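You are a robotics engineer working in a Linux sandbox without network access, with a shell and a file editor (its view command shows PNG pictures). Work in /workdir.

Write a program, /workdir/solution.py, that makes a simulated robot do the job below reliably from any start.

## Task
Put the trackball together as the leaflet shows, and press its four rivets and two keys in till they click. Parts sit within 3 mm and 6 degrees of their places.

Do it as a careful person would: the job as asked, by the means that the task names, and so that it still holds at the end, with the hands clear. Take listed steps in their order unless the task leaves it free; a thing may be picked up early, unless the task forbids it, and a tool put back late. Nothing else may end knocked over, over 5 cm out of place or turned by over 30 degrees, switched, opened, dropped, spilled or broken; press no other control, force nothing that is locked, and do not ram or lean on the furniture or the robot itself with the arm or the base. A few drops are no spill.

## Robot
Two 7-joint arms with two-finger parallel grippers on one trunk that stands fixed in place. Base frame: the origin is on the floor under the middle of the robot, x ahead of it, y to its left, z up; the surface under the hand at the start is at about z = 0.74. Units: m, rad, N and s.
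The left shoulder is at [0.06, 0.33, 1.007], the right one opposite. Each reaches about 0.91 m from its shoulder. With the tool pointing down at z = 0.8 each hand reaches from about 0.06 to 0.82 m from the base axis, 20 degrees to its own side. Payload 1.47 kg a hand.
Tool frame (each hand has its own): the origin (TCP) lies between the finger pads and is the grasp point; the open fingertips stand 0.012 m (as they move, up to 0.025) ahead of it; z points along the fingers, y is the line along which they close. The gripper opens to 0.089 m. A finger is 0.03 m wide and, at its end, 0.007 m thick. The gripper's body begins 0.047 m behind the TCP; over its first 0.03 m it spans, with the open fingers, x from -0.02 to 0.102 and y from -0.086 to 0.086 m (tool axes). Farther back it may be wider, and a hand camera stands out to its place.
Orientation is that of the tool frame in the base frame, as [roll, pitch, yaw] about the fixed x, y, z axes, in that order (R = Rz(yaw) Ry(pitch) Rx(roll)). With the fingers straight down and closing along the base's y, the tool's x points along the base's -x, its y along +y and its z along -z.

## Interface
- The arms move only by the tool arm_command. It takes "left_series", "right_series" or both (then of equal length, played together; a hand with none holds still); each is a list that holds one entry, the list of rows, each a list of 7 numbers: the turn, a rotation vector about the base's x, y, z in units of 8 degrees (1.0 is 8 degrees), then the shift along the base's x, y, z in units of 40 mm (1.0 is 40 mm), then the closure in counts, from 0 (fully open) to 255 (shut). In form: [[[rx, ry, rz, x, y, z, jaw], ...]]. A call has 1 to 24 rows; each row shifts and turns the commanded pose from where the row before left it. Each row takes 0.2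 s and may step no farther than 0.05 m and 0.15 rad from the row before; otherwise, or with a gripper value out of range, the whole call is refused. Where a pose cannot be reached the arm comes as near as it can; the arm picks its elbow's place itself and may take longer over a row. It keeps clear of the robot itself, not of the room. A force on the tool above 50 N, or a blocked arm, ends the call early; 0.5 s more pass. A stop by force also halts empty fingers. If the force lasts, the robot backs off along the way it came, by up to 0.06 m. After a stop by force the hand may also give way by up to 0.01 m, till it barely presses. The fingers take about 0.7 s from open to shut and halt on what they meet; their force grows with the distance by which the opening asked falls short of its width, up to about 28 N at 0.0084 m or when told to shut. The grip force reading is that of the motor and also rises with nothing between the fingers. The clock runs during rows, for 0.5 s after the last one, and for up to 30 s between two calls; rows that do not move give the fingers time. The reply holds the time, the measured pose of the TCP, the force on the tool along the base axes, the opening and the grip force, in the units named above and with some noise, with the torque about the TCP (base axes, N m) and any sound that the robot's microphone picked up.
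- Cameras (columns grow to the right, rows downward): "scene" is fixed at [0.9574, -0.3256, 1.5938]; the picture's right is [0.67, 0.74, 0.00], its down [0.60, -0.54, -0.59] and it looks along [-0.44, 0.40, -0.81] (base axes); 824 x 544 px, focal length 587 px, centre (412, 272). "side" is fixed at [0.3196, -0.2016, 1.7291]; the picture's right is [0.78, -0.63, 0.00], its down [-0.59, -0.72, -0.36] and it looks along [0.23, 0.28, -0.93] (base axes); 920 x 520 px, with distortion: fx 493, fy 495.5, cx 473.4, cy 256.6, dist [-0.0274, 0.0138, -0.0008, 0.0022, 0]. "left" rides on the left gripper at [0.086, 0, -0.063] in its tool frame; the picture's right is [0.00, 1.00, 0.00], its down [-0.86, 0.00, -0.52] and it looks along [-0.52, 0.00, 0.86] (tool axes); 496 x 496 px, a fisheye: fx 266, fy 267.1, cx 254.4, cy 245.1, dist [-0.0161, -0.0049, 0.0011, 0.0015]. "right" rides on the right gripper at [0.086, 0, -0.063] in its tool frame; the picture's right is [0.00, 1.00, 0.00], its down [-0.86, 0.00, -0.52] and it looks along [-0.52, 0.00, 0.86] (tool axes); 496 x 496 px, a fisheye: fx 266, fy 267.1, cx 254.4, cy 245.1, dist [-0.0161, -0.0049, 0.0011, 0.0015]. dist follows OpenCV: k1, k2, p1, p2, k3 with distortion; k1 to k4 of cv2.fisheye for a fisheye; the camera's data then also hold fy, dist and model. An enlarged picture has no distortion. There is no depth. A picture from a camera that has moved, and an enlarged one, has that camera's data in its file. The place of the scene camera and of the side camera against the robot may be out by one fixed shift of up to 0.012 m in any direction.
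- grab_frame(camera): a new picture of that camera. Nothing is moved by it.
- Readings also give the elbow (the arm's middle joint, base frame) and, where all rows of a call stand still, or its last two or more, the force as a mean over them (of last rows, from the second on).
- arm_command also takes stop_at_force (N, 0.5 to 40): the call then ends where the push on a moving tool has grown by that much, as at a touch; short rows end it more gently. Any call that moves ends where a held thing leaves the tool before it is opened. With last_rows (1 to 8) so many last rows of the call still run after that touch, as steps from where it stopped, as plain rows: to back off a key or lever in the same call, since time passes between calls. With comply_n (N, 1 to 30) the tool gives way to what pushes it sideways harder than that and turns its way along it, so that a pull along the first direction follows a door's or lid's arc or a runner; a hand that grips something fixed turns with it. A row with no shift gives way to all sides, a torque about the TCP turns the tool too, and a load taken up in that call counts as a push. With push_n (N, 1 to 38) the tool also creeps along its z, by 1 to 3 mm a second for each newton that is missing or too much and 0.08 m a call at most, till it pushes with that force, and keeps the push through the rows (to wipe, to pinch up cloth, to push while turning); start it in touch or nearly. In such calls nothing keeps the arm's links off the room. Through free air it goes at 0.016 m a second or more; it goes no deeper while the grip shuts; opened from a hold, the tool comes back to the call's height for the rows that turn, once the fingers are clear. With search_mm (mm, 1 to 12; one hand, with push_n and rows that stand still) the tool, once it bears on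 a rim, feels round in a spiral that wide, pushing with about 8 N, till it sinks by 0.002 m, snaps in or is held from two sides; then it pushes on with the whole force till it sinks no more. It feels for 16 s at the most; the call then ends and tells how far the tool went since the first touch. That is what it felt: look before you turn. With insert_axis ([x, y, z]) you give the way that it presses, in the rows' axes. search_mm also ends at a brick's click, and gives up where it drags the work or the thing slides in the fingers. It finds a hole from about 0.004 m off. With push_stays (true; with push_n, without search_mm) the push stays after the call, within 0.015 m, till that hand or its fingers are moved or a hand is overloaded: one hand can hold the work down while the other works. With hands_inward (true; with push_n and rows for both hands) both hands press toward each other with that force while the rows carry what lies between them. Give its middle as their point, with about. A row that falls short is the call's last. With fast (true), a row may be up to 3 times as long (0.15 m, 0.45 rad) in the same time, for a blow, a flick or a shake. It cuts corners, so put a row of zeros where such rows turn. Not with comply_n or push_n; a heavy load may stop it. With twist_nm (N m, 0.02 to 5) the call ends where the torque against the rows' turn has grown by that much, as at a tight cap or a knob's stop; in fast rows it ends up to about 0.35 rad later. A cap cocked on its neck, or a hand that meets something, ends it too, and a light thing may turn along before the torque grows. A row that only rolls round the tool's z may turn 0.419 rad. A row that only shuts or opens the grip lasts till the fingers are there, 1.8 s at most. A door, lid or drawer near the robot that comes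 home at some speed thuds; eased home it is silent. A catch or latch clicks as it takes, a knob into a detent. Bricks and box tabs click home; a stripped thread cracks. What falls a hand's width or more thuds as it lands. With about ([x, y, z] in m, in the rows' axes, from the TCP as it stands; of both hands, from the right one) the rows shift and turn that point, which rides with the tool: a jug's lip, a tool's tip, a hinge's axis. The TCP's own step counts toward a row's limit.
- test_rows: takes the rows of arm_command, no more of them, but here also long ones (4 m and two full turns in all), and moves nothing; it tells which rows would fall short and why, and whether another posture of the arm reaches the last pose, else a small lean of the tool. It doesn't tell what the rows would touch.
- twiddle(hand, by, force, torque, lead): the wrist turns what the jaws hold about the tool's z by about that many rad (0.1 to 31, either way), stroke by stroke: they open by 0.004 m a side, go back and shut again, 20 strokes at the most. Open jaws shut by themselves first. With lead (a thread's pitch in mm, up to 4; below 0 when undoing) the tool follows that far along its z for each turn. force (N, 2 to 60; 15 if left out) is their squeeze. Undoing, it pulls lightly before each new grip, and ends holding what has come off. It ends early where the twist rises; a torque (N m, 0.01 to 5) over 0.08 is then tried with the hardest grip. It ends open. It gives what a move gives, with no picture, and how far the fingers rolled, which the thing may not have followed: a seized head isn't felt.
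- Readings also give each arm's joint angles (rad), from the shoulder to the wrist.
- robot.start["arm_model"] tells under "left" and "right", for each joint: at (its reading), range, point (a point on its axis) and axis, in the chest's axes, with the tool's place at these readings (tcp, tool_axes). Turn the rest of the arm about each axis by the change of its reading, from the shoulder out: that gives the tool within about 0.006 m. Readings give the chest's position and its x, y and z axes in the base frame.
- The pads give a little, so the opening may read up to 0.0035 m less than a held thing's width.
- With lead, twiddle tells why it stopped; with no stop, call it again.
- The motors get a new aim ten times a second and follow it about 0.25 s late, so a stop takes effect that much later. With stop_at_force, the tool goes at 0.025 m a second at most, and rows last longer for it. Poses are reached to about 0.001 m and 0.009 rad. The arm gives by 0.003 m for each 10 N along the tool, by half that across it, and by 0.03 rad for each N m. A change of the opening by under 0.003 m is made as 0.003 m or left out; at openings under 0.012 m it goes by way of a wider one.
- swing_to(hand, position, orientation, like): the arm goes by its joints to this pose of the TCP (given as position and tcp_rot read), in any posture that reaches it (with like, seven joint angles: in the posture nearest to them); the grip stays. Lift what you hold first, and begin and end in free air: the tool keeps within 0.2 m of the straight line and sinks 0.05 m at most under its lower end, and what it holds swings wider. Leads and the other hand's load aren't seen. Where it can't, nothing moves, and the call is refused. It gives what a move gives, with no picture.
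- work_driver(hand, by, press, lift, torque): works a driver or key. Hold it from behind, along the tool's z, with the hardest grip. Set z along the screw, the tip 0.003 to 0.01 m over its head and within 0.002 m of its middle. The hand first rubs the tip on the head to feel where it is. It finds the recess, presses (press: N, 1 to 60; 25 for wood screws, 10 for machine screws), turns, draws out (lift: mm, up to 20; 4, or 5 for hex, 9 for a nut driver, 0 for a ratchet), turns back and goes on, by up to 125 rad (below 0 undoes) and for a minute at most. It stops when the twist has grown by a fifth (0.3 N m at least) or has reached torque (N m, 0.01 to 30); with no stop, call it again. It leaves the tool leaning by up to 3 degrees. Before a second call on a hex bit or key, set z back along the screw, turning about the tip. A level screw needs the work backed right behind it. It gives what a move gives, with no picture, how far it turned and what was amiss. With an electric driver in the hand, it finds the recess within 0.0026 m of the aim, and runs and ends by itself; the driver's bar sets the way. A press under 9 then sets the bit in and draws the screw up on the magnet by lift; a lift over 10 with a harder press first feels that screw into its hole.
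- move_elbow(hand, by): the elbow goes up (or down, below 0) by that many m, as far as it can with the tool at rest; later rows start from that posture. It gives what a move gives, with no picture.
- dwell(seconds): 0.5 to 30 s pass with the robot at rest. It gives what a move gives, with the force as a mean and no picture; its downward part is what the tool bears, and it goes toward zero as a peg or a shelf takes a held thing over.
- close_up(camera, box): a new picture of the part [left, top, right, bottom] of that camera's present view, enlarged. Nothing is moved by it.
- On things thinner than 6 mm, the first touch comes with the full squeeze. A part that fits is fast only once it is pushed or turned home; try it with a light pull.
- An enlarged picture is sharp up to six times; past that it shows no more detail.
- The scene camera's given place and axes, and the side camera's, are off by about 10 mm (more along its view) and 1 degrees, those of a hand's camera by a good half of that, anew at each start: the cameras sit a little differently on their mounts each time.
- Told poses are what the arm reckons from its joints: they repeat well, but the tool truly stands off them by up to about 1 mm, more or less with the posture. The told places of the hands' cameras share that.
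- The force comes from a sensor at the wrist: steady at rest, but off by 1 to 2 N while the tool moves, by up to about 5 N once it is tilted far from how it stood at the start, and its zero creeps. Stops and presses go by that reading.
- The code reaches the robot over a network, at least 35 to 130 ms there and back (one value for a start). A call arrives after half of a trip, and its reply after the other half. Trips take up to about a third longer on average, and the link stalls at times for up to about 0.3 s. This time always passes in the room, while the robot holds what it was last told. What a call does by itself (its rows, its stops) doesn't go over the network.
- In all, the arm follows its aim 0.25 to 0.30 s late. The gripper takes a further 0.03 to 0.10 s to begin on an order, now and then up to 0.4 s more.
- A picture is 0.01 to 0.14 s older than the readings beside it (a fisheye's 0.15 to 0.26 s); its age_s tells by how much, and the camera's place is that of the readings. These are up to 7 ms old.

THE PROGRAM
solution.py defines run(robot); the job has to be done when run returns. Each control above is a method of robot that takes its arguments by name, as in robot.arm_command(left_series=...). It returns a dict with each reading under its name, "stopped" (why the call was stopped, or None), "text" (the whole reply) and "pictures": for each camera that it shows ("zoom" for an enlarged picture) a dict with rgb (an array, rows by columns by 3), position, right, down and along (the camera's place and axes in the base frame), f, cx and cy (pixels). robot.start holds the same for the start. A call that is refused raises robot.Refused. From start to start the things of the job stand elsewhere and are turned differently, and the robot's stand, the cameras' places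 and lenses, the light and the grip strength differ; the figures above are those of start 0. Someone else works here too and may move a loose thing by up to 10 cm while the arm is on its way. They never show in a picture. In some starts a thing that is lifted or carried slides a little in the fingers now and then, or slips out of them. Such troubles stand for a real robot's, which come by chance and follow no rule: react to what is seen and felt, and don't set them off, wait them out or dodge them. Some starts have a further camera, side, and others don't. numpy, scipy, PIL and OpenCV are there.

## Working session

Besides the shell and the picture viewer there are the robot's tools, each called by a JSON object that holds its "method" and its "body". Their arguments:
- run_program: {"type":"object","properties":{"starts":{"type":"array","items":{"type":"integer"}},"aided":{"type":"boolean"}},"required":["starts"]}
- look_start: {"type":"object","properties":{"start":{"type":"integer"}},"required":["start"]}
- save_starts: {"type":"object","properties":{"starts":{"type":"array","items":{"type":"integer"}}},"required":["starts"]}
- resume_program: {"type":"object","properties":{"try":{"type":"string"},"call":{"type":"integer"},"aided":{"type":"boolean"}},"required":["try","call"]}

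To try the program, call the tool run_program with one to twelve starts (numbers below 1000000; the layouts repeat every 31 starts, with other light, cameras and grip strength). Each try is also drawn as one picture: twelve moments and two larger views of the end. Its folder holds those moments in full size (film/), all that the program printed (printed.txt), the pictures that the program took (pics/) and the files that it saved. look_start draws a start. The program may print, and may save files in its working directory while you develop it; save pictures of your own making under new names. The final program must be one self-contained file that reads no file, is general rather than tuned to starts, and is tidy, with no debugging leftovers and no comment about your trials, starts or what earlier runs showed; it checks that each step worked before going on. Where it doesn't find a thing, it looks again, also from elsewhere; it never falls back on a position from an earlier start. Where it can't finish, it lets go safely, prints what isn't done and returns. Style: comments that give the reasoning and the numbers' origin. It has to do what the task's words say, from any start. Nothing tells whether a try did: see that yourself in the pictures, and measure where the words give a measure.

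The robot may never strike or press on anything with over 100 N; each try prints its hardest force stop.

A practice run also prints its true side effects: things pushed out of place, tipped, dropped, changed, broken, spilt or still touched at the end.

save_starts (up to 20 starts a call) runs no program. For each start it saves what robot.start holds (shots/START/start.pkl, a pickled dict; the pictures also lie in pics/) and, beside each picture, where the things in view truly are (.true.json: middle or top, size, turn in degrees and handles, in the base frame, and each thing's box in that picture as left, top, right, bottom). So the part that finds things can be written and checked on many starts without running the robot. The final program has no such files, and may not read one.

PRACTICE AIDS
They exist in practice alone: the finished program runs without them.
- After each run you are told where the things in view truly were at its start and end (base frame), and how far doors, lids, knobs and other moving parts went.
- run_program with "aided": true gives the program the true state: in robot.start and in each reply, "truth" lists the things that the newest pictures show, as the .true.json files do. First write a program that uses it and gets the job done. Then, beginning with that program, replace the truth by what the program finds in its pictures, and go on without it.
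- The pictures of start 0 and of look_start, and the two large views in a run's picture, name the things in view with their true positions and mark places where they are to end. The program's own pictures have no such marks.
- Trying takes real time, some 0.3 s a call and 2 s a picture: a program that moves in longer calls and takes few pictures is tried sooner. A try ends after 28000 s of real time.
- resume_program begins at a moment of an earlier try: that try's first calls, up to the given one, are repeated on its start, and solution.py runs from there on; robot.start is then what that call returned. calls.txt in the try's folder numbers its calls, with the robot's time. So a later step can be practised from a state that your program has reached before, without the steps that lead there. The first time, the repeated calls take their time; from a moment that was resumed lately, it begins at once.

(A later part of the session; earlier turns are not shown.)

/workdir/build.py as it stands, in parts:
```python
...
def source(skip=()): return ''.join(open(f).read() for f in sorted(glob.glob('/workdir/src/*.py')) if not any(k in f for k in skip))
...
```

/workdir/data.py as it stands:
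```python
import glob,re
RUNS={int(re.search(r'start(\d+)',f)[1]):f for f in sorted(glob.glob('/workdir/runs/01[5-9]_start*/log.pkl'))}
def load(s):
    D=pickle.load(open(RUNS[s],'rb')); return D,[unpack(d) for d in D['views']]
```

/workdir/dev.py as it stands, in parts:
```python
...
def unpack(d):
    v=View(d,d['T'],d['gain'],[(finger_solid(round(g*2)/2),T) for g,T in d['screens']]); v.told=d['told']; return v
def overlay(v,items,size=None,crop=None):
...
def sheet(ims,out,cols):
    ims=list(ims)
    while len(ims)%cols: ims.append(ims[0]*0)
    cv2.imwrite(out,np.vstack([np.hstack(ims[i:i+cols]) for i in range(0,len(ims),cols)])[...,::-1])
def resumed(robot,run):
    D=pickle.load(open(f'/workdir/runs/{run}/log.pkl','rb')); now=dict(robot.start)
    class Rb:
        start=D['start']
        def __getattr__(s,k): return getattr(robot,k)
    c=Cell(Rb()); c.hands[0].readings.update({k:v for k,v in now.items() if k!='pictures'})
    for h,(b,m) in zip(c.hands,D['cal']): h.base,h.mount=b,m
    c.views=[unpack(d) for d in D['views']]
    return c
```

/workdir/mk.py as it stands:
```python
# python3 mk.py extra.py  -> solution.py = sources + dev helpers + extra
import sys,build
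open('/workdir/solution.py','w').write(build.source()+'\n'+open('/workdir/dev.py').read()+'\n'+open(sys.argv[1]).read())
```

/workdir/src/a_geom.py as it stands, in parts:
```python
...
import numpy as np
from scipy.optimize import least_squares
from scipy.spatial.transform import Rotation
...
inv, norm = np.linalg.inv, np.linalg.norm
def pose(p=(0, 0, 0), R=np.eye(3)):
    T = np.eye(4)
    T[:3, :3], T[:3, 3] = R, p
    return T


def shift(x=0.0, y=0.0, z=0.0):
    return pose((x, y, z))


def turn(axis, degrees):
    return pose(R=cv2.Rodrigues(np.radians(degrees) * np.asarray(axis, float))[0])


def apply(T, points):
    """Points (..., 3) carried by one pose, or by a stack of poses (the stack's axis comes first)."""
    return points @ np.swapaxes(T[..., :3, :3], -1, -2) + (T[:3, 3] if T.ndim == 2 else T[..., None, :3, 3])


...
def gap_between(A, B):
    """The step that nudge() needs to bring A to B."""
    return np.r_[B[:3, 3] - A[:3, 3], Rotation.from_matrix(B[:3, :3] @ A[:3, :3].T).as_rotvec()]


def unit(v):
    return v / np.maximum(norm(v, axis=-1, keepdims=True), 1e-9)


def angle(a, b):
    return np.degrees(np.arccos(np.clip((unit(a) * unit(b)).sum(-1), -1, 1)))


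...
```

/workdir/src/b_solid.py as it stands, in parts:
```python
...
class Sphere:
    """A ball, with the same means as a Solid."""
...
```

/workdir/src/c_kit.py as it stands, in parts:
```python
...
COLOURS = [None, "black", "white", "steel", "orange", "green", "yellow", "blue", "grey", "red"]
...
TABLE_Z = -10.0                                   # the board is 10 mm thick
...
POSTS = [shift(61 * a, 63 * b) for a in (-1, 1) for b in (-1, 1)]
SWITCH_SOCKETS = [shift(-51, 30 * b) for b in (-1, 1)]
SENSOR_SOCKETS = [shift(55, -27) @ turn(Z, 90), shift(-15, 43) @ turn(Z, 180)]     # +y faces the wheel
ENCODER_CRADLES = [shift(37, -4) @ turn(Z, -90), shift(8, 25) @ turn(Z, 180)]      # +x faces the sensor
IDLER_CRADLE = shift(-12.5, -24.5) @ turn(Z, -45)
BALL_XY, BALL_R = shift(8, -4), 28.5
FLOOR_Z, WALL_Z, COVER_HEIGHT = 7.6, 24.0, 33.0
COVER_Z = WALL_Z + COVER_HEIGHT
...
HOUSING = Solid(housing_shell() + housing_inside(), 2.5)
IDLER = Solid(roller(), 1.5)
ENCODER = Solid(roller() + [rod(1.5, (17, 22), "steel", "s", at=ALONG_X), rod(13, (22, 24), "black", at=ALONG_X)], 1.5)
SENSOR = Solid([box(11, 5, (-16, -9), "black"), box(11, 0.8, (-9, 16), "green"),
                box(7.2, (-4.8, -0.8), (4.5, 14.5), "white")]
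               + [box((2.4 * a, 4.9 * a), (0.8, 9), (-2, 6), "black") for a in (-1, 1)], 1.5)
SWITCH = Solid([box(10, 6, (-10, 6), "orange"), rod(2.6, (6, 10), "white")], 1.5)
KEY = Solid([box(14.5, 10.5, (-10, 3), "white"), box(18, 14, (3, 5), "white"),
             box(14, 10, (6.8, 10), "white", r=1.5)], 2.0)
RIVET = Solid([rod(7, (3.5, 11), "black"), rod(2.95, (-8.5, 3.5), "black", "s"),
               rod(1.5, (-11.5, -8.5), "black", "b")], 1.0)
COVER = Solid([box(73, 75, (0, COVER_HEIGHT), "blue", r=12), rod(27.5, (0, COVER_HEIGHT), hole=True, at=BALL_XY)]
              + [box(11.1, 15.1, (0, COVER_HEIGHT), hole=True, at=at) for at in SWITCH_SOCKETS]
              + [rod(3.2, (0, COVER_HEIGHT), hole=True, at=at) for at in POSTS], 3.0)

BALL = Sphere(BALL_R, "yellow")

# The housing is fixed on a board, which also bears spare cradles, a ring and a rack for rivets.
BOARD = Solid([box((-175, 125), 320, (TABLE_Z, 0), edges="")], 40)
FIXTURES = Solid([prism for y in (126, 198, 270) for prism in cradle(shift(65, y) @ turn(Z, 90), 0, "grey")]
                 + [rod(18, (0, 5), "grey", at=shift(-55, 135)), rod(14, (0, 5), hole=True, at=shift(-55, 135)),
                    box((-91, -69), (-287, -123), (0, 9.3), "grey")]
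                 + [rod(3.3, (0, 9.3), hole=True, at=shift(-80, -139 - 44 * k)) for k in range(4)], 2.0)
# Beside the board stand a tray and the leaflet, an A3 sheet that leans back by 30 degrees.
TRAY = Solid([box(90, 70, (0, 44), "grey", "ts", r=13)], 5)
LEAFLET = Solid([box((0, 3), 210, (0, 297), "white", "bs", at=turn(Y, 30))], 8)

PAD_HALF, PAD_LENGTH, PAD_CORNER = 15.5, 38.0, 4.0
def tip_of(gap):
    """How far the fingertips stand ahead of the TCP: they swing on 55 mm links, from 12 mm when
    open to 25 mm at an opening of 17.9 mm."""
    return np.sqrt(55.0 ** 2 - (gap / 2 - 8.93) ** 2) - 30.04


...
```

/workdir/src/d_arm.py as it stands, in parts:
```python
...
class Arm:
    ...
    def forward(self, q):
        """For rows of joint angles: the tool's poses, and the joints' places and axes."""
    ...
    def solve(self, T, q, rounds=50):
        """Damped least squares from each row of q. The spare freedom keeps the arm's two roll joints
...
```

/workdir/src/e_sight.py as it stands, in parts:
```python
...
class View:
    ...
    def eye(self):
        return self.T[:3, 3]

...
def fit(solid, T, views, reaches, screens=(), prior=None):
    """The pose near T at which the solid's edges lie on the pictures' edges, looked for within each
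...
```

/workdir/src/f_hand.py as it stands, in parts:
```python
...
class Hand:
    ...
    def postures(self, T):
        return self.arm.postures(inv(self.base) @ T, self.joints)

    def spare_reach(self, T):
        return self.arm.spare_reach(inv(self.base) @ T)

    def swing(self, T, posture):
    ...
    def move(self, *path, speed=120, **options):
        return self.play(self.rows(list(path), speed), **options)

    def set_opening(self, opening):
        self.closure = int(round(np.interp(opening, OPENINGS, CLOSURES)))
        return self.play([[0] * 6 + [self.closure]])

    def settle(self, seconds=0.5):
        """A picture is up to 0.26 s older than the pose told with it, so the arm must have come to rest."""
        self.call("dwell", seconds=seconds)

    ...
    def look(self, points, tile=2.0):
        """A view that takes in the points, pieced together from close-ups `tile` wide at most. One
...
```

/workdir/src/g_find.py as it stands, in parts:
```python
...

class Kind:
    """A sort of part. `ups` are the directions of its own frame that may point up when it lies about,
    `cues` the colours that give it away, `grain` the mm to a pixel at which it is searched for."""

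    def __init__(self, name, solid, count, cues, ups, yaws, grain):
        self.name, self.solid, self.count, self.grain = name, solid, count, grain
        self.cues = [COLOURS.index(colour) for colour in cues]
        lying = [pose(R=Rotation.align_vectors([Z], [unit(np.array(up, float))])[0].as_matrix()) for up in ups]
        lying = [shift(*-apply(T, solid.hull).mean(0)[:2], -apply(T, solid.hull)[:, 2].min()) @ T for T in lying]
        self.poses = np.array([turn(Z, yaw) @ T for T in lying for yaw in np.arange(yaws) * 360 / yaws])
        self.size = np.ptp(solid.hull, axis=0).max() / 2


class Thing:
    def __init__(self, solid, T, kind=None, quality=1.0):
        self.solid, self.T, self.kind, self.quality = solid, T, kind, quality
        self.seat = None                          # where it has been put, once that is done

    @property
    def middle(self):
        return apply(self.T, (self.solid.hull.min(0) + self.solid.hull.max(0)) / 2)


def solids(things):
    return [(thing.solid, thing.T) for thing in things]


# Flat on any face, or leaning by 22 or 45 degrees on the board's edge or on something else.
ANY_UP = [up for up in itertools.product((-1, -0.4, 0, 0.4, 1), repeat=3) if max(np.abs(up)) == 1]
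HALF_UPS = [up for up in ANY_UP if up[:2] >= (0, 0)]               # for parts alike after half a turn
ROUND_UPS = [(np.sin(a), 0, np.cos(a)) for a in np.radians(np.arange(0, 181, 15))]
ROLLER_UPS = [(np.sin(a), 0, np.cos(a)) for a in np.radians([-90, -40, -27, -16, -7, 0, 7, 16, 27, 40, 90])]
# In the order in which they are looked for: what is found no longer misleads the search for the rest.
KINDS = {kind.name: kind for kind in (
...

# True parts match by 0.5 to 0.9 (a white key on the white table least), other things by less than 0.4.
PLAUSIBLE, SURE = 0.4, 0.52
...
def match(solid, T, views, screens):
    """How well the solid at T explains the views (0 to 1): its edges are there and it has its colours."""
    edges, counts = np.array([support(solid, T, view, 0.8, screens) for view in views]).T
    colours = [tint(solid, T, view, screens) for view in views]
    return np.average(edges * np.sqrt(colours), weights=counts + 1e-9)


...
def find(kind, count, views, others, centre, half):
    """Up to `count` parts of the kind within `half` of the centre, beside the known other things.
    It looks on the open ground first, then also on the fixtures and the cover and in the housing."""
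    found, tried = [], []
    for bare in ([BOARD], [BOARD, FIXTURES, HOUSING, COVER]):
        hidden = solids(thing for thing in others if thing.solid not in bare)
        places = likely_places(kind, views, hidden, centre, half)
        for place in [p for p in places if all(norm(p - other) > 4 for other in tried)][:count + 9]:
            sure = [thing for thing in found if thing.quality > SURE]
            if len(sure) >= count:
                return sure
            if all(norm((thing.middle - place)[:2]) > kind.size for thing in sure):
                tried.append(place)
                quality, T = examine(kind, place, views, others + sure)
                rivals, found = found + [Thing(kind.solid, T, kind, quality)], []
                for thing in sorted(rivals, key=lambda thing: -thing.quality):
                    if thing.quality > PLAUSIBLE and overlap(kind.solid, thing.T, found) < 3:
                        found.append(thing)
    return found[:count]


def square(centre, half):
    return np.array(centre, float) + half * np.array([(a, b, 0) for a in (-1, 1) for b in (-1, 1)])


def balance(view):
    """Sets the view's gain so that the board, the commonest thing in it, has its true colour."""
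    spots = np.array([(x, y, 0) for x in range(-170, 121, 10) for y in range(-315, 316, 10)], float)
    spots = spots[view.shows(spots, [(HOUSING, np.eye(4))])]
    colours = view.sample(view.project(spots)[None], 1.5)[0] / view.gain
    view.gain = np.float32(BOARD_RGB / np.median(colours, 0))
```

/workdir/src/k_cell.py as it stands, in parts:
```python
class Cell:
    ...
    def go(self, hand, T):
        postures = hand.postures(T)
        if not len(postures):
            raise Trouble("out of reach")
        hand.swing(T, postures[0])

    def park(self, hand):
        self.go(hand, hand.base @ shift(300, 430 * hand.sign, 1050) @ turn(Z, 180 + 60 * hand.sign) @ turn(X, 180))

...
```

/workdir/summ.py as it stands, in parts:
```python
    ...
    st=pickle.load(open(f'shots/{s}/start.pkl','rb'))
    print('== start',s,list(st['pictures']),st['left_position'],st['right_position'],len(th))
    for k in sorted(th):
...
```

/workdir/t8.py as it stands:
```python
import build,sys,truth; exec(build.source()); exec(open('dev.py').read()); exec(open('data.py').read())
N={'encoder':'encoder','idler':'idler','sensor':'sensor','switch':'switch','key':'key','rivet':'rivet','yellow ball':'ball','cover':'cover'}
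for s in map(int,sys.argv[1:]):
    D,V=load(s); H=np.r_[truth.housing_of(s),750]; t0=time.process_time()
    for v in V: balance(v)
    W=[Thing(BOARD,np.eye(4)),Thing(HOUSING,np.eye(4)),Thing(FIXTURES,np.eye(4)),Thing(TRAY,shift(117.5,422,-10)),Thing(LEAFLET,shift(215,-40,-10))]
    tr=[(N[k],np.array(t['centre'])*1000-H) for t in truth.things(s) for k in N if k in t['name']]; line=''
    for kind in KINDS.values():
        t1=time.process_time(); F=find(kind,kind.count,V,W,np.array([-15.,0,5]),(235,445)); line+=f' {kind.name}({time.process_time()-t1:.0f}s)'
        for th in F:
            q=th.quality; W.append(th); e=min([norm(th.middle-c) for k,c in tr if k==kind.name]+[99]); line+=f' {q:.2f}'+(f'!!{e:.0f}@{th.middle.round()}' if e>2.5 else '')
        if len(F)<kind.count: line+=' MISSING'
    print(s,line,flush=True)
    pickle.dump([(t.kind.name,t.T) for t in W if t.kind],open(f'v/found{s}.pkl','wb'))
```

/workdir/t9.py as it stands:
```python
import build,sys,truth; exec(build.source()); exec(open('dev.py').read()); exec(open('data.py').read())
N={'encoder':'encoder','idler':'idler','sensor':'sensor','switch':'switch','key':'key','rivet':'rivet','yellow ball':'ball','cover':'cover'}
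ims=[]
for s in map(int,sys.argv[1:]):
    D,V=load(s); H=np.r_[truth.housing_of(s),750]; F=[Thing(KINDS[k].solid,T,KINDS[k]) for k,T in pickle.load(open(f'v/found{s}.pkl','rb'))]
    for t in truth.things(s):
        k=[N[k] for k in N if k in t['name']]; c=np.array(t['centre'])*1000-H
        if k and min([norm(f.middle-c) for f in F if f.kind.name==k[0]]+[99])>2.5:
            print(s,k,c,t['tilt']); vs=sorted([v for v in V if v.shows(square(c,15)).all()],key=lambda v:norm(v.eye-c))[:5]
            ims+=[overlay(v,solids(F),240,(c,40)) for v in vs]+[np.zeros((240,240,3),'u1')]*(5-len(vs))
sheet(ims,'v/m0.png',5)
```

```bash
cd /workdir
cat > src/h_plan.py <<'E'


# ----------------------------------------------------------------------------------------------
# Planning: ways to grip each part, and which of them fit where it lies and where it is to go.
# ----------------------------------------------------------------------------------------------

# One finger's collision points, from the middle of its pad's tip edge: first the pad's corners.
FINGER = np.array([(x, y, z) for x in (-15, 15) for y in (0, 7) for z in (0, -PAD_LENGTH)]
                  + [(x, 13, z) for x in (-11, 11) for z in (-9, -PAD_LENGTH)]
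                  + [(x, y, 0) for x in np.linspace(-15, 15, 16) for y in (0, 3.5, 7)]
                  + [(x, y, z) for x in (-15, 15) for y in (0, 7) for z in np.arange(-2, -PAD_LENGTH, -2.5)]
                  + [(x, 7, -4.5) for x in np.linspace(-12, 12, 7)]
                  + [(x, 13, -9) for x in np.linspace(-11, 11, 9)]
                  + [(x, 13, z) for x in (-11, 0, 11) for z in np.arange(-13, -PAD_LENGTH, -4)]
                  + [(x, 0, z) for x in (-8, 0, 8) for z in (-6, -13, -21, -29)], np.float32)
CORNERS = 12
# Balls (x, y, z, r) round the gripper's body, the box on its one side, the camera and the wrist.
BODY = np.array([(4, y, z, 29) for y in (-30, 0, 30) for z in (-70, -100)]
                + [(0, y, -140, 43) for y in (-16, 16)] + [(0, 0, z, 52) for z in (-185, -235)]
                + [(-40, 0, z, 23) for z in (-85, -105)] + [(92, 0, -74, 30), (60, 0, -105, 26)], np.float32)
OPEN_TO_TAKE, OPEN_TO_LEAVE = 7.0, 4.5            # by how much the jaws are wider than the part
BACK_OFF = 60.0                                   # from here the camera sees the part past the fingertips
LEAST_CLEARANCE = 0.7                             # the hand is placed to about 0.5 mm
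CRUISE_Z = 150.0                                  # a swing may sink by 50, and a part hangs 35 under the tips


def finger_points(gaps, count=None):
    """Both fingers' points in the tool's frame, for each of the openings."""
    points = FINGER[:count] + np.stack([0 * gaps, gaps / 2, tip_of(gaps)], -1)[:, None].astype(np.float32)
    return np.concatenate([points, points * np.float32([1, -1, 1])], 1)


def body_balls(gaps):
    """The BODY and the links, which run from each finger's root to a knuckle 60 to 86 mm out."""
    root = np.stack([0 * gaps, gaps / 2 + 6, tip_of(gaps) - 44, 0 * gaps + 16], -1)[:, None]
    knuckle = np.stack([0 * gaps, 44 + 0.3 * gaps, 0 * gaps - 55, 0 * gaps + 20], -1)[:, None]
    links = root + np.array([0, 0.33, 0.67, 1])[:, None] * (knuckle - root)
    return np.concatenate([np.tile(BODY, (len(gaps), 1, 1)), links, links * (1, -1, 1, 1)], 1)


def distance_to(things, points, within):
    """The points' distances from the table and the things; exact where it is less than `within`."""
    result = points[..., 2] - TABLE_Z
    for thing in things:
        local = apply(inv(thing.T), points)
        near = ((local > thing.solid.hull.min(0) - within) & (local < thing.solid.hull.max(0) + within)).all(-1)
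        result[near] = np.minimum(result[near], thing.solid.distance(local[near]))
    return result


class Room:
    """The free space round a place, on a 1 mm grid. Whatever lies under a thing counts as filled, so
    a hand that has room can always go straight up."""
    AMPLE, HALF, TOP = 5, 100, 100

    def __init__(self, things, centre):
        self.things, self.low = things, np.r_[np.round(centre[:2]) - self.HALF, TABLE_Z - 2]
        shape = np.array([2 * self.HALF, 2 * self.HALF, self.TOP])
        field = np.tile(np.minimum(np.arange(self.TOP) - 2, self.AMPLE).astype(np.float32), (*shape[:2], 1))
        for thing in things:
            for (body, holes), hull in zip(thing.solid.bodies, thing.solid.hulls):
                corners = apply(thing.T, hull) - self.low
                first = np.maximum(corners.min(0) - self.AMPLE, 0).astype(int)
                last = np.minimum(corners.max(0) + self.AMPLE + 2, shape).astype(int)
                for x in range(first[0], last[0] if (last > first).all() else 0, 16):
                    block = np.s_[x:min(x + 16, last[0]), first[1]:last[1], first[2]:last[2]]
                    local = apply(inv(thing.T), np.moveaxis(np.mgrid[block], 0, -1) + self.low)
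                    distance = np.max([body.distance(local)] + [-hole.distance(local) for hole in holes], 0)
                    field[block] = np.minimum(field[block], distance)
        self.field = np.minimum.accumulate(field[..., ::-1], 2)[..., ::-1]

    def clearance(self, tools, gaps):
        """The least room (mm, AMPLE at most) round the hand at each of the tool poses. The quick
        tests come first, and weed out most poses."""
        result = np.full(len(tools), float(self.AMPLE))
        for test in ("corners", "body", "fingers"):
            left = np.nonzero(result > 0)[0]
            for some in np.split(left, range(500, len(left), 500)):
                if test == "body":
                    balls = body_balls(gaps[some])
                    room = distance_to(self.things, apply(tools[some], balls[..., :3]), 60) - balls[..., 3]
                else:
                    cells = apply(tools[some], finger_points(gaps[some], CORNERS if test == "corners" else None)) - self.low
                    room = map_coordinates(self.field, np.moveaxis(cells, -1, 0), order=1, mode="nearest")
                result[some] = np.minimum(result[some], room.min(1))
        return result


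class Grips:
    """Poses of the tool in a part's frame, the part's width between the pads, and how poor each hold is."""

    def __init__(self, entries):
        self.T, self.width, self.cost = (np.array(column) for column in zip(*entries))


def patch(x, z):
    """Points 1 mm apart over the ranges x and z of the plane midway between the pads."""
    return np.array([(a, 0, b) for a in np.linspace(*x, int(x[1] - x[0]) + 1) for b in np.linspace(*z, int(z[1] - z[0]) + 1)])


def pinch(solid, frame, width, contact, cost=0.0, pitches=range(0, 360, 15)):
    """Grips that close along the frame's y on the `contact` points, with the tool pitched about y
    and the pads set deeper or aside. A hold is better the farther inside the pads' edges the contact
    lies, and the wider it is spread against turning."""
    entries = []
    for pitch in pitches:
        x, _, z = apply(turn(Y, -pitch), contact).T
        for depth in [d for d in (3.5, 5, 7, 10, 14, 19) if d < np.ptp(z) + 8]:
            for aside in x[z < z.min() + depth].mean() + np.array([0, -5, 5, -9, 9, -12, 12]):
                inside = np.minimum(z.min() + depth - z, 15 - np.abs(x - aside))
                if inside.max() >= 2.9:
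                    breadth = np.sqrt(x[inside > 0.5].var() + z[inside > 0.5].var())
                    entries.append((frame @ turn(Y, pitch) @ shift(aside, 0, z.min() + depth - tip_of(width)), width,
                                    cost + 8 / min(inside.max(), 9) + 4 / (min(breadth, 6) + 1)))
    # The fingers must meet the part on the contact alone, and pass it on their way in.
    tools, fits = np.array([entry[0] for entry in entries]), True
    for gap, back, least in [(width + 0.6, 0, 0.1)] + [(width + OPEN_TO_TAKE, back, 1.0) for back in (0, 7, 15)]:
        fits &= solid.distance(apply(tools @ shift(z=-back), finger_points(np.array([gap]))[0])).min(1) > least
    return [entry for entry, good in zip(entries, fits) if good]


def both_ways(entries):
    """Each grip also with the camera on the other side."""
    return entries + [(T @ turn(Z, 180), width, cost) for T, width, cost in entries]


def cover_grips():
    """The cover is too wide for the jaws. They take the bridge between the key holes, each pad with one
    corner in a hole, or else reach through the ball's hole and pinch from there to an outer wall."""
    entries = []
    for pitch, depth in itertools.product(range(-50, 51, 10), (4.5, 6, 8)):
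        slope = np.radians(max(abs(pitch), 1))
        # Where the top of the cover cuts the pad, measured level from the pad's lowest corner.
        short, long = depth * np.tan(slope), min(depth / np.tan(slope), 30 / np.cos(slope) - depth * np.tan(slope))
        half, side = (short + long) / 2, 1 if pitch >= 0 else -1
        dipped = shift(side * (short - long) / 2, 0, COVER_HEIGHT - depth) @ turn(Y, 180 + pitch) @ shift(15 * side)
        cost = 2 + 8 / depth
        if half < 9.6:
            entries.append((shift(-51) @ dipped @ shift(z=-tip_of(29.8)), 29.8, cost))
        for yaw, wall in ((0, 79), (90, 81), (180, 71), (270, 65)):
            rim = np.sqrt(27.5 ** 2 - half ** 2)
            entries.append((BALL_XY @ turn(Z, yaw) @ shift(y=(wall + rim) / 2) @ dipped @ shift(z=-tip_of(wall - rim)),
                            wall - rim, cost))
    return both_ways(entries)


@functools.cache
def grips_of(name):
    solid, across_x = KINDS[name].solid, turn(Z, 90)
    if name in ("encoder", "idler"):
        # A roller is best held by its ends: it cannot roll away, and the jaws centre it lengthwise.
        end = 24.0 if name == "encoder" else 17.1
        disc = patch((-6, 6), (-6, 6))
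        entries = both_ways(pinch(solid, shift((end - 17.1) / 2) @ across_x, end + 17.1, disc[norm(disc, axis=1) < 6.4], pitches=[180]))
        entries += pinch(solid, np.eye(4), 16, np.vstack([patch((-17, -12), (0, 0)), patch((12, 17), (0, 0))]), 4, range(120, 241, 15))
    elif name == "sensor":
        entries = both_ways(pinch(solid, across_x, 22, np.vstack([patch((0, 0), (-9, 16)), patch((-5, 5), (-16, -9))]))
                            + pinch(solid, shift(y=-2), 5.6, patch((-7, 7), (4.5, 14.5)), 1)
                            + pinch(solid, np.eye(4), 10, patch((-11, 11), (-16, -9)), 1))
    elif name == "switch":
        entries = pinch(solid, np.eye(4), 12, patch((-10, 10), (-10, 6))) + pinch(solid, across_x, 20, patch((-6, 6), (-10, 6)))
    elif name == "key":
        entries = pinch(solid, np.eye(4), 28, patch((-18, 18), (3, 5))) + pinch(solid, across_x, 36, patch((-14, 14), (3, 5)))
    elif name == "rivet":
        entries = pinch(solid, np.eye(4), 14, patch((0, 0), (3.5, 11)), pitches=range(0, 360, 10))
    elif name == "ball":
        entries = pinch(solid, np.eye(4), 2 * BALL_R, patch((0, 0), (0, 0)), pitches=[180])
    else:
        entries = cover_grips()
    return Grips(entries)


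def raised(T, height=CRUISE_Z):
    """The tool's pose moved straight up or down till its fingertips are at the height."""
    return shift(z=height - apply(T, 25 * Z)[2]) @ T


class Site:
    """A part's possible poses at one place, and the cost [hand, grip, pose] of holding it so:
    for little room, a leaning tool and a stretched arm; infinite where it cannot be done."""

    def __init__(self, hands, room, grips, poses, taking, extra=0.0):
        self.hands, self.room, self.poses, self.taking, self.postures = hands, room, poses, taking, {}
        self.tools = poses[None].astype(np.float32) @ grips.T[:, None].astype(np.float32)
        lean = angle(self.tools[..., :3, 2], -Z)
        spare = np.array([hand.spare_reach(self.tools) for hand in hands])
        wanted = (lean < 68) & (spare.max(0) > 8)
        if not taking:
            # The open jaws leave straight up, so they have to stand level.
            wanted &= np.abs(self.tools[..., 2, 1]) < 0.2
        tools, width = self.tools[wanted], np.broadcast_to(grips.width[:, None], wanted.shape)[wanted]
        stages = [(OPEN_TO_TAKE, back) for back in (0, 12, 30, BACK_OFF)] if taking else [(OPEN_TO_LEAVE, 0)]
        least = room.clearance(tools, width)
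        for wider, back in stages:
            free = least > LEAST_CLEARANCE
            least[free] = np.minimum(least[free], room.clearance(tools[free] @ shift(z=-back), width[free] + wider))
        clearance = np.zeros(wanted.shape)
        clearance[wanted] = least
        self.cost = np.where((clearance > LEAST_CLEARANCE) & (spare > 8),
                             extra + 3 / np.maximum(clearance, 0.1) + (lean / 40) ** 2 + 25 / np.maximum(spare, 1), np.inf)

    def confirm(self, h, g, k):
        """Whether the arm has a posture for this; if not, all holds with the same turn are struck out."""
        hand, tool = self.hands[h], self.tools[g, k].astype(float)
        if (h, g, k) not in self.postures:
            self.postures[h, g, k] = descent(hand, tool, BACK_OFF * self.taking, self.room.things)
        if self.postures[h, g, k] is None:
            self.cost[h][np.abs(self.tools - self.tools[g, k])[..., :3, :3].max((2, 3)) < 0.05] = np.inf
        return self.postures[h, g, k] is not None


def descent(hand, tool, back, things):
    """The arm's posture at cruising height from which it can come straight down, and then by `back`
    along the tool, to this pose, with its joints well off their stops and its forearm in the free."""
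    path = inv(hand.base) @ np.array([tool, tool @ shift(z=-back), raised(tool @ shift(z=-back))])
    for posture in hand.postures(tool)[:2]:
        q, reached = hand.arm.solve(path, np.tile(posture, (3, 1)), 25)
        joints = apply(hand.base, hand.arm.forward(q)[1])
        forearm = joints[:, 3:4] + np.linspace(0, 1, 6)[:, None] * (joints[:, 5:6] - joints[:, 3:4])
        off_stops = np.minimum(q - hand.arm.limits[:, 0], hand.arm.limits[:, 1] - q).min()
        if reached.all() and off_stops > 0.12 and np.ptp(q, axis=0).max() < 0.9 and distance_to(things, forearm, 70).min() > 65:
            return q[2]
    return None


class Hold:
    """One choice out of a Site."""

    def __init__(self, site, grips, h, g, k):
        self.hand, self.pose, self.posture = site.hands[h], site.poses[k], site.postures[h, g, k]
        self.grip, self.width, self.room = grips.T[g], grips.width[g], site.room
        self.tool, self.cost = self.pose @ self.grip, site.cost[h, g, k] + grips.cost[g] / 2


def choose(grips, *sites):
    """The cheapest hand and grip that serve at all the sites, as one Hold for each; or None."""
    while True:
        total = grips.cost + sum(site.cost.min(2) for site in sites)
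        h, g = np.unravel_index(total.argmin(), total.shape)
        if np.isinf(total[h, g]):
            return None
        picks = [site.cost[h, g].argmin() for site in sites]
        if all(site.confirm(h, g, k) for site, k in zip(sites, picks)):
            return [Hold(site, grips, h, g, k) for site, k in zip(sites, picks)]
E
python3 - <<'E'
s=open('/workdir/src/a_geom.py').read()
s=s.replace("from scipy.optimize import","from scipy.ndimage import map_coordinates\nfrom scipy.optimize import")
open('/workdir/src/a_geom.py','w').write(s)
s=open('/workdir/src/g_find.py').read()
old=s[s.index("class Kind:"):s.index("class Thing:")]
new='''class Kind:
    """A sort of part. `cues` are the colours that give it away and `grain` the mm to a pixel at which it is
    searched for; `ups` the directions of its own frame that may point up when it lies about; `twins` the
    turns that leave it the same; `drops` the heights over its seat from which it may be let go."""

    def __init__(self, name, solid, count, cues, grain, ups, yaws, twins, drops):
        self.name, self.solid, self.count, self.grain = name, solid, count, grain
        self.cues, self.twins, self.drops = [COLOURS.index(colour) for colour in cues], np.array(twins), drops
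        self.size = np.ptp(solid.hull, axis=0).max() / 2
        self.poses = np.array([turn(Z, yaw) @ self.lying(up) for up in ups for yaw in np.arange(yaws) * 360 / yaws])

    def lying(self, up):
        """The pose in which it rests on the plane z = 0, over the origin, with `up` pointing up."""
        T = pose(R=Rotation.align_vectors([Z], [unit(np.array(up, float))])[0].as_matrix())
        hull = apply(T, self.solid.hull)
        return shift(*-hull.mean(0)[:2], -hull[:, 2].min()) @ T

    def squared(self, T):
        """The same pose with a round part's free spin set so that its y is level."""
        if self.solid is BALL:
            return pose(T[:3, 3])
        if len(self.twins) > 2:
            axis = Z if self.solid is RIVET else X
            return min((T @ turn(axis, a) for a in range(180)), key=lambda spun: abs(spun[2, 1]))
        return T


'''
s=s.replace(old,new)
old=s[s.index("# In the order in which they are looked for"):s.index("# True parts match by 0.5")]
new='''SAME, HALF_TURNS = [np.eye(4)], [np.eye(4), turn(Z, 180)]
ROLLS, SPINS = ([turn(axis, a) for a in range(0, 360, 15)] for axis in (X, Z))
# In the order in which they are looked for: what is found no longer misleads the search for the rest.
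# A part is let go no higher than where its seat's walls already guide it.
KINDS = {kind.name: kind for kind in (
    Kind("ball", BALL, 1, ["yellow"], 1.5, [Z], 1, [S @ turn(Y, a) for S in SPINS for a in range(-45, 46, 15)], [0]),
    Kind("cover", COVER, 1, ["blue"], 1.8, [Z], 90, SAME, [0, 10, 13, 16, 19]),
    Kind("switch", SWITCH, 2, ["orange"], 0.9, HALF_UPS, 24, HALF_TURNS, [0, 2, 4]),
    Kind("encoder", ENCODER, 2, ["black", "steel"], 1.0, ROLLER_UPS, 36, ROLLS, [0, 1.2, 2.4]),
    Kind("sensor", SENSOR, 2, ["black", "green"], 1.0, ANY_UP, 24, SAME, [0, 2]),
    Kind("rivet", RIVET, 4, ["black"], 0.8, ROUND_UPS, 24, SPINS, [3, 5]),
    Kind("idler", IDLER, 1, ["steel"], 1.0, ROLLER_UPS[5:], 36, [H @ R for H in HALF_TURNS for R in ROLLS], [0, 1.2, 2.4]),
    Kind("key", KEY, 2, ["white"], 1.0, HALF_UPS, 30, HALF_TURNS, [3, 6]))}


'''
s=s.replace(old,new)
s=s.replace("Thing(kind.solid, T, kind, quality)","Thing(kind.solid, kind.squared(T), kind, quality)")
open('/workdir/src/g_find.py','w').write(s)
s=open('/workdir/src/c_kit.py').read()
s=s.replace('''BALL = Sphere(BALL_R, "yellow")
''','''BALL = Sphere(BALL_R, "yellow")

# The leaflet's steps, in its order: each part's pose when it is in its place. A sensor's foot all but
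# touches the wheel, so it goes a quarter of a millimetre toward the far side of its socket.
STEPS = ([("encoder", at @ shift(z=24)) for at in ENCODER_CRADLES] + [("idler", IDLER_CRADLE @ shift(z=24))]
         + [("sensor", at @ shift(0, -0.25, FLOOR_Z + 16)) for at in SENSOR_SOCKETS]
         + [("switch", at @ turn(Z, 90) @ shift(z=28.5)) for at in SWITCH_SOCKETS]
         + [("ball", BALL_XY @ shift(z=42.7)), ("cover", shift(z=WALL_Z))]
         + [("rivet", at @ shift(z=COVER_Z - 3.5)) for at in POSTS]
         + [("key", at @ turn(Z, 90) @ shift(z=COVER_Z - 3)) for at in SWITCH_SOCKETS])
''')
open('/workdir/src/c_kit.py','w').write(s)
E
cat > t10.py <<'E'
import build,sys,truth; exec(build.source()); exec(open('dev.py').read()); exec(open('data.py').read())
t0=time.process_time(); print({k:len(grips_of(k).T) for k in KINDS},time.process_time()-t0)
for s in map(int,sys.argv[1:]):
    D=pickle.load(open(RUNS[s],'rb'))
    class Rb: start=D['start']
    c=Cell(Rb())
    for h,(b,m) in zip(c.hands,D['cal']): h.base,h.mount=b,m
    W=[Thing(BOARD,np.eye(4)),Thing(HOUSING,np.eye(4)),Thing(FIXTURES,np.eye(4)),Thing(TRAY,shift(117.5,422,-10)),Thing(LEAFLET,shift(215,-40,-10))]
    W+=[Thing(KINDS[k].solid,KINDS[k].squared(T),KINDS[k]) for k,T in pickle.load(open(f'v/found{s}.pkl','rb'))]
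    print('== start',s,c.hands[0].base[:3,3]); t0=time.process_time()
    for name,seat in STEPS:
        kind=KINDS[name]; G=grips_of(name); part=[t for t in W if t.kind is kind and t.seat is None][0]; others=[t for t in W if t is not part]; t1=time.process_time()
        goal=Site(c.hands,Room(others,seat[:3,3]),G,np.vstack([shift(z=d)@seat@kind.twins for d in kind.drops]),False,np.repeat(kind.drops,len(kind.twins))*.3)
        src=Site(c.hands,Room(others,part.middle),G,part.T@kind.twins,True)
        p=choose(G,src,goal)
        if p: a,b=p; print(f'{name} {a.hand.side[0]} w{a.width:.0f} cost {a.cost:.1f}+{b.cost:.1f} lean {angle(a.tool[:3,2],-Z):.0f},{angle(b.tool[:3,2],-Z):.0f} drop {b.pose[2,3]-seat[2,3]:.0f} {time.process_time()-t1:.0f}s',end=' | ')
        else: print(name,'NONE',part.middle.round(),part.T[:3,2].round(1),np.isfinite(src.cost).sum(),np.isfinite(goal.cost).sum(),f'{time.process_time()-t1:.0f}s',end=' | ')
        part.T=part.seat=seat
    print(time.process_time()-t0,flush=True)
E
export OMP_NUM_THREADS=1; (python3 t10.py 1 2 4 > /tmp/a.txt 2>&1 & /usr/bin/time -f %MKB python3 t10.py 5 8 22 > /tmp/b.txt 2>&1; wait); cat /tmp/a.txt /tmp/b.txt
```

```text
{'ball': 21, 'cover': 308, 'switch': 1984, 'encoder': 256, 'sensor': 3168, 'rivet': 1012, 'idler': 409, 'key': 1886} 2.7991932
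== start 1 [-621.68    9.02 -750.01]
encoder l w41 cost 2.1+2.5 lean 7,15 drop 0 0s | encoder l w41 cost 2.5+2.9 lean 16,0 drop 1 0s | idler r w34 cost 2.0+2.8 lean 15,15 drop 1 1s | sensor l w6 cost 2.9+4.7 lean 15,15 drop 2 0s | sensor r w22 cost 2.1+2.1 lean 15,15 drop 0 1s | switch l w12 cost 2.1+3.0 lean 15,15 drop 2 1s | switch l w12 cost 1.8+2.2 lean 1,0 drop 0 1s | ball r w57 cost 3.3+3.7 lean 0,0 drop 0 1s | cover r w30 cost 2.8+2.8 lean 30,30 drop 0 0s | rivet r w14 cost 5.6+3.5 lean 60,10 drop 3 1s | rivet NONE [ -41. -168.    7.] [0.7 0.7 0. ] 80 12091 1s | rivet NONE [-111. -135.    7.] [ 0.6 -0.8 -0. ] 0 6493 1s | rivet NONE [ -18. -115.    7.] [-1.   0.2 -0. ] 0 6483 1s | key r w28 cost 1.8+4.1 lean 1,0 drop 6 1s | key r w28 cost 1.9+4.1 lean 1,0 drop 6 1s | 12.067235036
== start 2 [-668.12    9.32 -750.3 ]
encoder l w41 cost 2.4+3.4 lean 16,15 drop 1 0s | encoder l w41 cost 2.0+3.2 lean 6,0 drop 1 0s | idler r w34 cost 1.8+2.9 lean 1,15 drop 1 1s | sensor l w22 cost 2.1+3.1 lean 30,30 drop 0 1s | sensor l w22 cost 1.9+2.2 lean 0,0 drop 0 1s | switch r w12 cost 1.8+2.2 lean 2,0 drop 0 1s | switch l w12 cost 1.8+2.3 lean 1,0 drop 0 1s | ball r w57 cost 3.4+3.9 lean 0,15 drop 0 2s | cover r w56 cost 3.0+7.8 lean 0,0 drop 13 1s | rivet r w14 cost 5.3+3.5 lean 62,10 drop 3 1s | rivet r w14 cost 5.4+3.7 lean 62,10 drop 3 1s | rivet r w14 cost 7.6+6.9 lean 60,30 drop 5 1s | rivet l w14 cost 7.4+7.0 lean 59,30 drop 5 1s | key r w28 cost 1.8+4.2 lean 1,0 drop 6 1s | key r w28 cost 1.8+4.3 lean 0,0 drop 6 1s | 12.288010877000001
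== start 4 [-671.52   58.94 -750.83]
encoder l w41 cost 2.1+3.3 lean 8,30 drop 0 0s | encoder l w41 cost 2.1+4.1 lean 7,30 drop 2 0s | idler r w34 cost 2.4+2.7 lean 17,15 drop 0 1s | sensor NONE [-197.  154.   -3.] [-0.7  0.6  0.3] 214 461 0s | sensor r w22 cost 3.7+3.0 lean 46,45 drop 0 0s | switch NONE [134. 204.   5.] [ 0.6 -0.   0.8] 54 1096 0s | switch l w12 cost 2.8+3.0 lean 16,15 drop 2 0s | ball r w57 cost 3.3+3.8 lean 0,0 drop 0 1s | cover r w30 cost 2.8+2.9 lean 20,20 drop 0 0s | rivet NONE [-103. -206.    7.] [-1.  0.  0.] 14 9510 1s | rivet NONE [-130. -117.    7.] [0.9 0.5 0. ] 153 11230 1s | rivet NONE [  31. -309.    7.] [0.7 0.7 0. ] 94 4250 1s | rivet NONE [ -76. -331.    2.] [-0.  0. -1.] 89 3048 1s | key r w28 cost 1.8+4.1 lean 0,0 drop 6 1s | key r w28 cost 2.3+4.2 lean 24,0 drop 6 1s | 9.738380627000002
bash: line 413: /usr/bin/time: No such file or directory
```

```bash
cd /workdir && tail -2 runs/016_start1/calls.txt && python3 - <<'E'
s=open('dev.py').read()
s=s[:s.index("def resumed(")]+'''def resumed(robot,run):
    D=pickle.load(open(f'/workdir/runs/{run}/log.pkl','rb')); now=dict(robot.start)
    class Rb:
        start=D['start']
        def __getattr__(s,k): return getattr(robot,k)
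    c=Cell(Rb()); c.hands[0].readings.update({k:v for k,v in now.items() if k!='pictures'})
    for h,(b,m) in zip(c.hands,D['cal']): h.base,h.mount=b,m
    c.views=[unpack(d) for d in D['views']]
    for v in c.views: balance(v)
    c.hands[0].gain,c.hands[1].gain=c.views[0].gain,c.views[-1].gain
    return c
'''
open('dev.py','w').write(s)
E
cat > r3.py <<'E'
def home(h,T,point,n=6):
    for k in range(n):
        e=apply(T,point)-apply(h.tool,point); a=gap_between(h.tool,T)[3:]
        print('   home',e,np.degrees(a))
        if norm(e[:2])<.2 and abs(e[2])<.5 and norm(a)<.012: break
        h.move(T if norm(a)>.008 else pose(e)@h.tool,speed=20)
def run(robot):
    c=resumed(robot,'016_start1'); s=1; ims=[]; last=None
    W=[Thing(BOARD,np.eye(4)),Thing(HOUSING,np.eye(4)),Thing(FIXTURES,np.eye(4)),Thing(TRAY,shift(117.5,422,-10)),Thing(LEAFLET,shift(215,-40,-10))]
    W+=[Thing(KINDS[k].solid,KINDS[k].squared(T),KINDS[k]) for k,T in pickle.load(open(f'/workdir/v/found{s}.pkl','rb'))]
    for name,seat in STEPS[:9]:
        kind=KINDS[name]; G=grips_of(name); part=[t for t in W if t.kind is kind and t.seat is None][0]; others=[t for t in W if t is not part]
        goal=Site(c.hands,Room(others,seat[:3,3]),G,np.vstack([shift(z=d)@seat@kind.twins for d in kind.drops]),False,np.repeat(kind.drops,len(kind.twins))*.3)
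        a,b=choose(G,Site(c.hands,Room(others,part.middle),G,part.T@kind.twins,True),goal); h=a.hand
        print('==',name,h.side,a.width,'drop',b.pose[2,3]-seat[2,3],'t',h.readings['time_s'])
        if last not in (None,h): c.park(last)
        last=h; back=a.tool@shift(z=-BACK_OFF); h.swing(raised(back),a.posture); h.set_opening(a.width+OPEN_TO_TAKE); h.move(back,speed=80); h.settle()
        v=h.look(apply(part.T,kind.solid.hull)); scr=solids(others[1:])
        T=fit(kind.solid,part.T,[v],(2,1.5,1,.7),scr,(part.T,np.diag([3,3,3,1e3,1e3,1e3]))); print(' seen',gap_between(part.T,T)*[1,1,1,57,57,57],round(match(kind.solid,T,[v],scr),2),'gap',h.gap)
        ims.append(overlay(v,[(kind.solid,T)],380))
        r=h.move(a.tool,speed=25,stop_at_force=6); print(' approach',r['stopped'],gap_between(h.tool,a.tool)[:3])
        r=h.set_opening(0); print(' closed',h.gap,r[h.side+'_grasp_force'],r[h.side+'_ft_force'],r['stopped'])
        r=h.move(raised(h.tool)); print(' lifted',h.gap,r[h.side+'_ft_force'],r['stopped'])
        h.swing(raised(b.tool),b.posture); up=45 if name=='cover' else 22; h.move(shift(z=up)@b.tool,speed=80); h.settle()
        P=h.tool@inv(a.grip); v=h.look(np.vstack([apply(P,kind.solid.hull),square(seat[:3,3],35)]))
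        scr=solids([t for t in others if t.seat is not None])
        H=fit(HOUSING,np.eye(4),[v],(2,1.5,1,.7,.5),scr+[(kind.solid,P)],(np.eye(4),np.diag([2,2,2,1e6,1e6,1e6])))
        P2=fit(kind.solid,P,[v],(3,2,1.5,1,.7,.5),(),(P,np.diag([3,3,3,300,300,300])))
        print(' housing',gap_between(seat,H@seat)*[1,1,1,57,57,57],'held (tool axes)',(gap_between(P,P2).reshape(2,3)@h.tool[:3,:3]).ravel()*[1,1,1,57,57,57],round(match(kind.solid,P2,[v],()),2))
        ims.append(overlay(v,[(kind.solid,P2),(HOUSING,H)],380))
        grip=inv(P2)@h.tool; T=H@b.pose@grip; point=apply(inv(grip),np.zeros(3))
        home(h,shift(z=35 if name=='cover' else 9)@T,point)
        r=h.move(shift(z=-(4 if b.pose[2,3]==seat[2,3] or name=='switch' else 0))@T,speed=6,stop_at_force=4); print(' down',r['stopped'],apply(inv(H)@h.tool,point)-seat[:3,3],r[h.side+'_ft_force'])
        h.set_opening(a.width+OPEN_TO_LEAVE); h.move(shift(z=25)@h.tool,speed=30); h.move(shift(z=25)@h.tool@shift(z=-30),speed=80); h.settle()
        v=h.look(np.vstack([apply(seat,kind.solid.hull),square(seat[:3,3],35)]))
        H=fit(HOUSING,np.eye(4),[v],(2,1.5,1,.7,.5),scr+[(kind.solid,seat)],(np.eye(4),np.diag([2,2,2,1e6,1e6,1e6])))
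        T=fit(kind.solid,H@seat,[v],(3,2,1.5,1,.7,.5),scr+[(HOUSING,H)]); print(' result',gap_between(H@seat,T)*[1,1,1,57,57,57],round(match(kind.solid,T,[v],scr+[(HOUSING,H)]),2))
        ims.append(overlay(v,[(kind.solid,T)],380)); sheet(ims,'steps.png',3)
        h.move(raised(h.tool)); part.T=part.seat=seat
    c.park(last)
E
python3 mk.py r3.py
```

```text
72 55.8 s close_up
73 61.4 s swing_to
```

{"method": "resume_program", "body": {"try": "016_start1", "call": 73}}

```text
start 1: the program crashed; ended at 268 s after 134 calls; force stops 0; side effects: tb switch0 is still touched; picture: runs/017_start1/film.png
truly, at the start (base frame, m): encoder roller middle [0.475, 0.231, 0.76], turned 77.0 degrees; encoder roller middle [0.773, 0.248, 0.75], turned 98.0 degrees; idler roller middle [0.557, 0.091, 0.758], turned -6.0 degrees; optical sensor middle [0.733, 0.032, 0.766], turned 12.0 degrees; optical sensor middle [0.738, -0.046, 0.766], turned -91.0 degrees; click switch middle [0.722, -0.007, 0.76], turned -18.0 degrees; click switch middle [0.551, 0.299, 0.76], turned -150.0 degrees; yellow ball middle [0.499, -0.075, 0.779], turned -82.0 degrees; trackball cover middle [0.667, -0.317, 0.766], turned -56.0 degrees; push rivet middle [0.58, -0.177, 0.757], turned -120.0 degrees; push rivet middle [0.602, -0.124, 0.757], turned -11.0 degrees; push rivet middle [0.509, -0.144, 0.757], turned 113.0 degrees; push rivet middle [0.521, -0.359, 0.745], turned 81.0 degrees; click key middle [0.664, -0.146, 0.76], turned -121.0 degrees; click key middle [0.504, -0.282, 0.76], turned 141.0 degrees; trackball housing middle [0.62, -0.01, 0.777], turned -90.0 degrees
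truly, at the end (base frame, m): encoder roller middle [0.657, -0.017, 0.774], turned -91.0 degrees; encoder roller middle [0.625, 0.015, 0.774], turned -178.0 degrees; idler roller middle [0.608, -0.034, 0.774], turned -45.0 degrees; optical sensor middle [0.673, -0.036, 0.776], turned -87.0 degrees; optical sensor middle [0.605, 0.027, 0.775], turned 0.0 degrees; click switch middle [0.721, -0.008, 0.9], turned -18.0 degrees; click switch middle [0.551, 0.299, 0.76], turned -150.0 degrees; yellow ball middle [0.499, -0.075, 0.779], turned -82.0 degrees; trackball cover middle [0.667, -0.317, 0.766], turned -56.0 degrees; push rivet middle [0.58, -0.178, 0.757], turned -47.0 degrees; push rivet middle [0.602, -0.123, 0.757], turned 77.0 degrees; push rivet middle [0.51, -0.144, 0.757], turned 37.0 degrees; push rivet middle [0.521, -0.359, 0.745], turned 81.0 degrees; click key middle [0.664, -0.146, 0.76], turned -121.0 degrees; click key middle [0.504, -0.282, 0.76], turned 141.0 degrees; trackball housing middle [0.62, -0.01, 0.777], turned -90.0 degrees
he tool got [-0.06 -0.66  5.45] [-0.5, -0.1, 0.8]
 result [ 0.27  0.88 -1.6  -1.66  1.1   1.54] 0.75
== sensor right 22.0 drop 0.0 t 213.2
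 seen [ 0.07  0.43 -0.13 -0.09  0.35  0.21] 0.91 gap 28.8
 approach None [0.65 0.08 0.69]
 closed 22.0 27.9 [-0.2, -0.1, 0.4] None
 lifted 22.0 [-0.1, 0.0, 0.7] None
 housing [-0.36  0.49  0.04 -0.   -0.   -0.  ] held (tool axes) [-0.87 -0.36 -0.86  0.22 -1.46 -0.13] 0.78
   home [  0.17   1.76 -14.12] [ 1.37 -0.18 -0.45]
   home [-0.57  0.49  0.22] [-0.01  0.09  0.03]
   home [ 0.35 -0.61  0.82] [-0.01  0.04  0.02]
   home [-0.14  0.59 -0.38] [-0.01  0.04  0.13]
   home [ 0.54 -0.61 -0.18] [-0.01  0.04  0.02]
   home [-0.24  0.49 -0.58] [-0.01  0.04  0.13]
 down stopped in row 6 (right hand): the force on the tool changed by as much as was asked; the commanded pose now lies on the row's line, as far along as the tool got [0.24 0.61 5.68] [-0.2, -0.1, 0.5]
 result [-0.62  2.54  7.16  0.78 -2.72 -1.91] 0.43
== switch left 12 drop 2.0 t 251.3
 seen [ 0.06  0.42 -0.16  0.08  0.5  -0.59] 0.82 gap 18.700000000000003
 approach None [-0.12  0.72  0.26]
 closed 12.0 27.8 [0.5, 0.5, 0.3] None
 lifted 12.0 [0.5, 0.3, -0.4] None
Traceback (most recent call last):
  File "solution.py", line 709, in swing
    reply = self.call("swing_to", hand=self.side, position=(T[:3, 3] / 1000).tolist(), like=posture.tolist(),
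  File "solution.py", line 696, in call
    reply = getattr(self.robot, control)(**arguments)
Refused: it found no way there; nothing moved

During handling of the above exception, another exception occurred:

Traceback (most recent call last):
  File "solution.py", line 1343, in run
    h.swing(raised(b.tool),b.posture); up=45 if name=='cover' else 22; h.move(shift(z=up)@b.tool,speed=80); h.settle()
    ~~~~~~~^^^^^^^^^^^^^^^^^^^^^^^^^^
  File "solution.py", line 712, in swing
    raise Trouble(f"the {self.side} arm would not swing: {refusal}")
<run_path>.Trouble: the left arm would not swing: it found no way there; nothing moved
```

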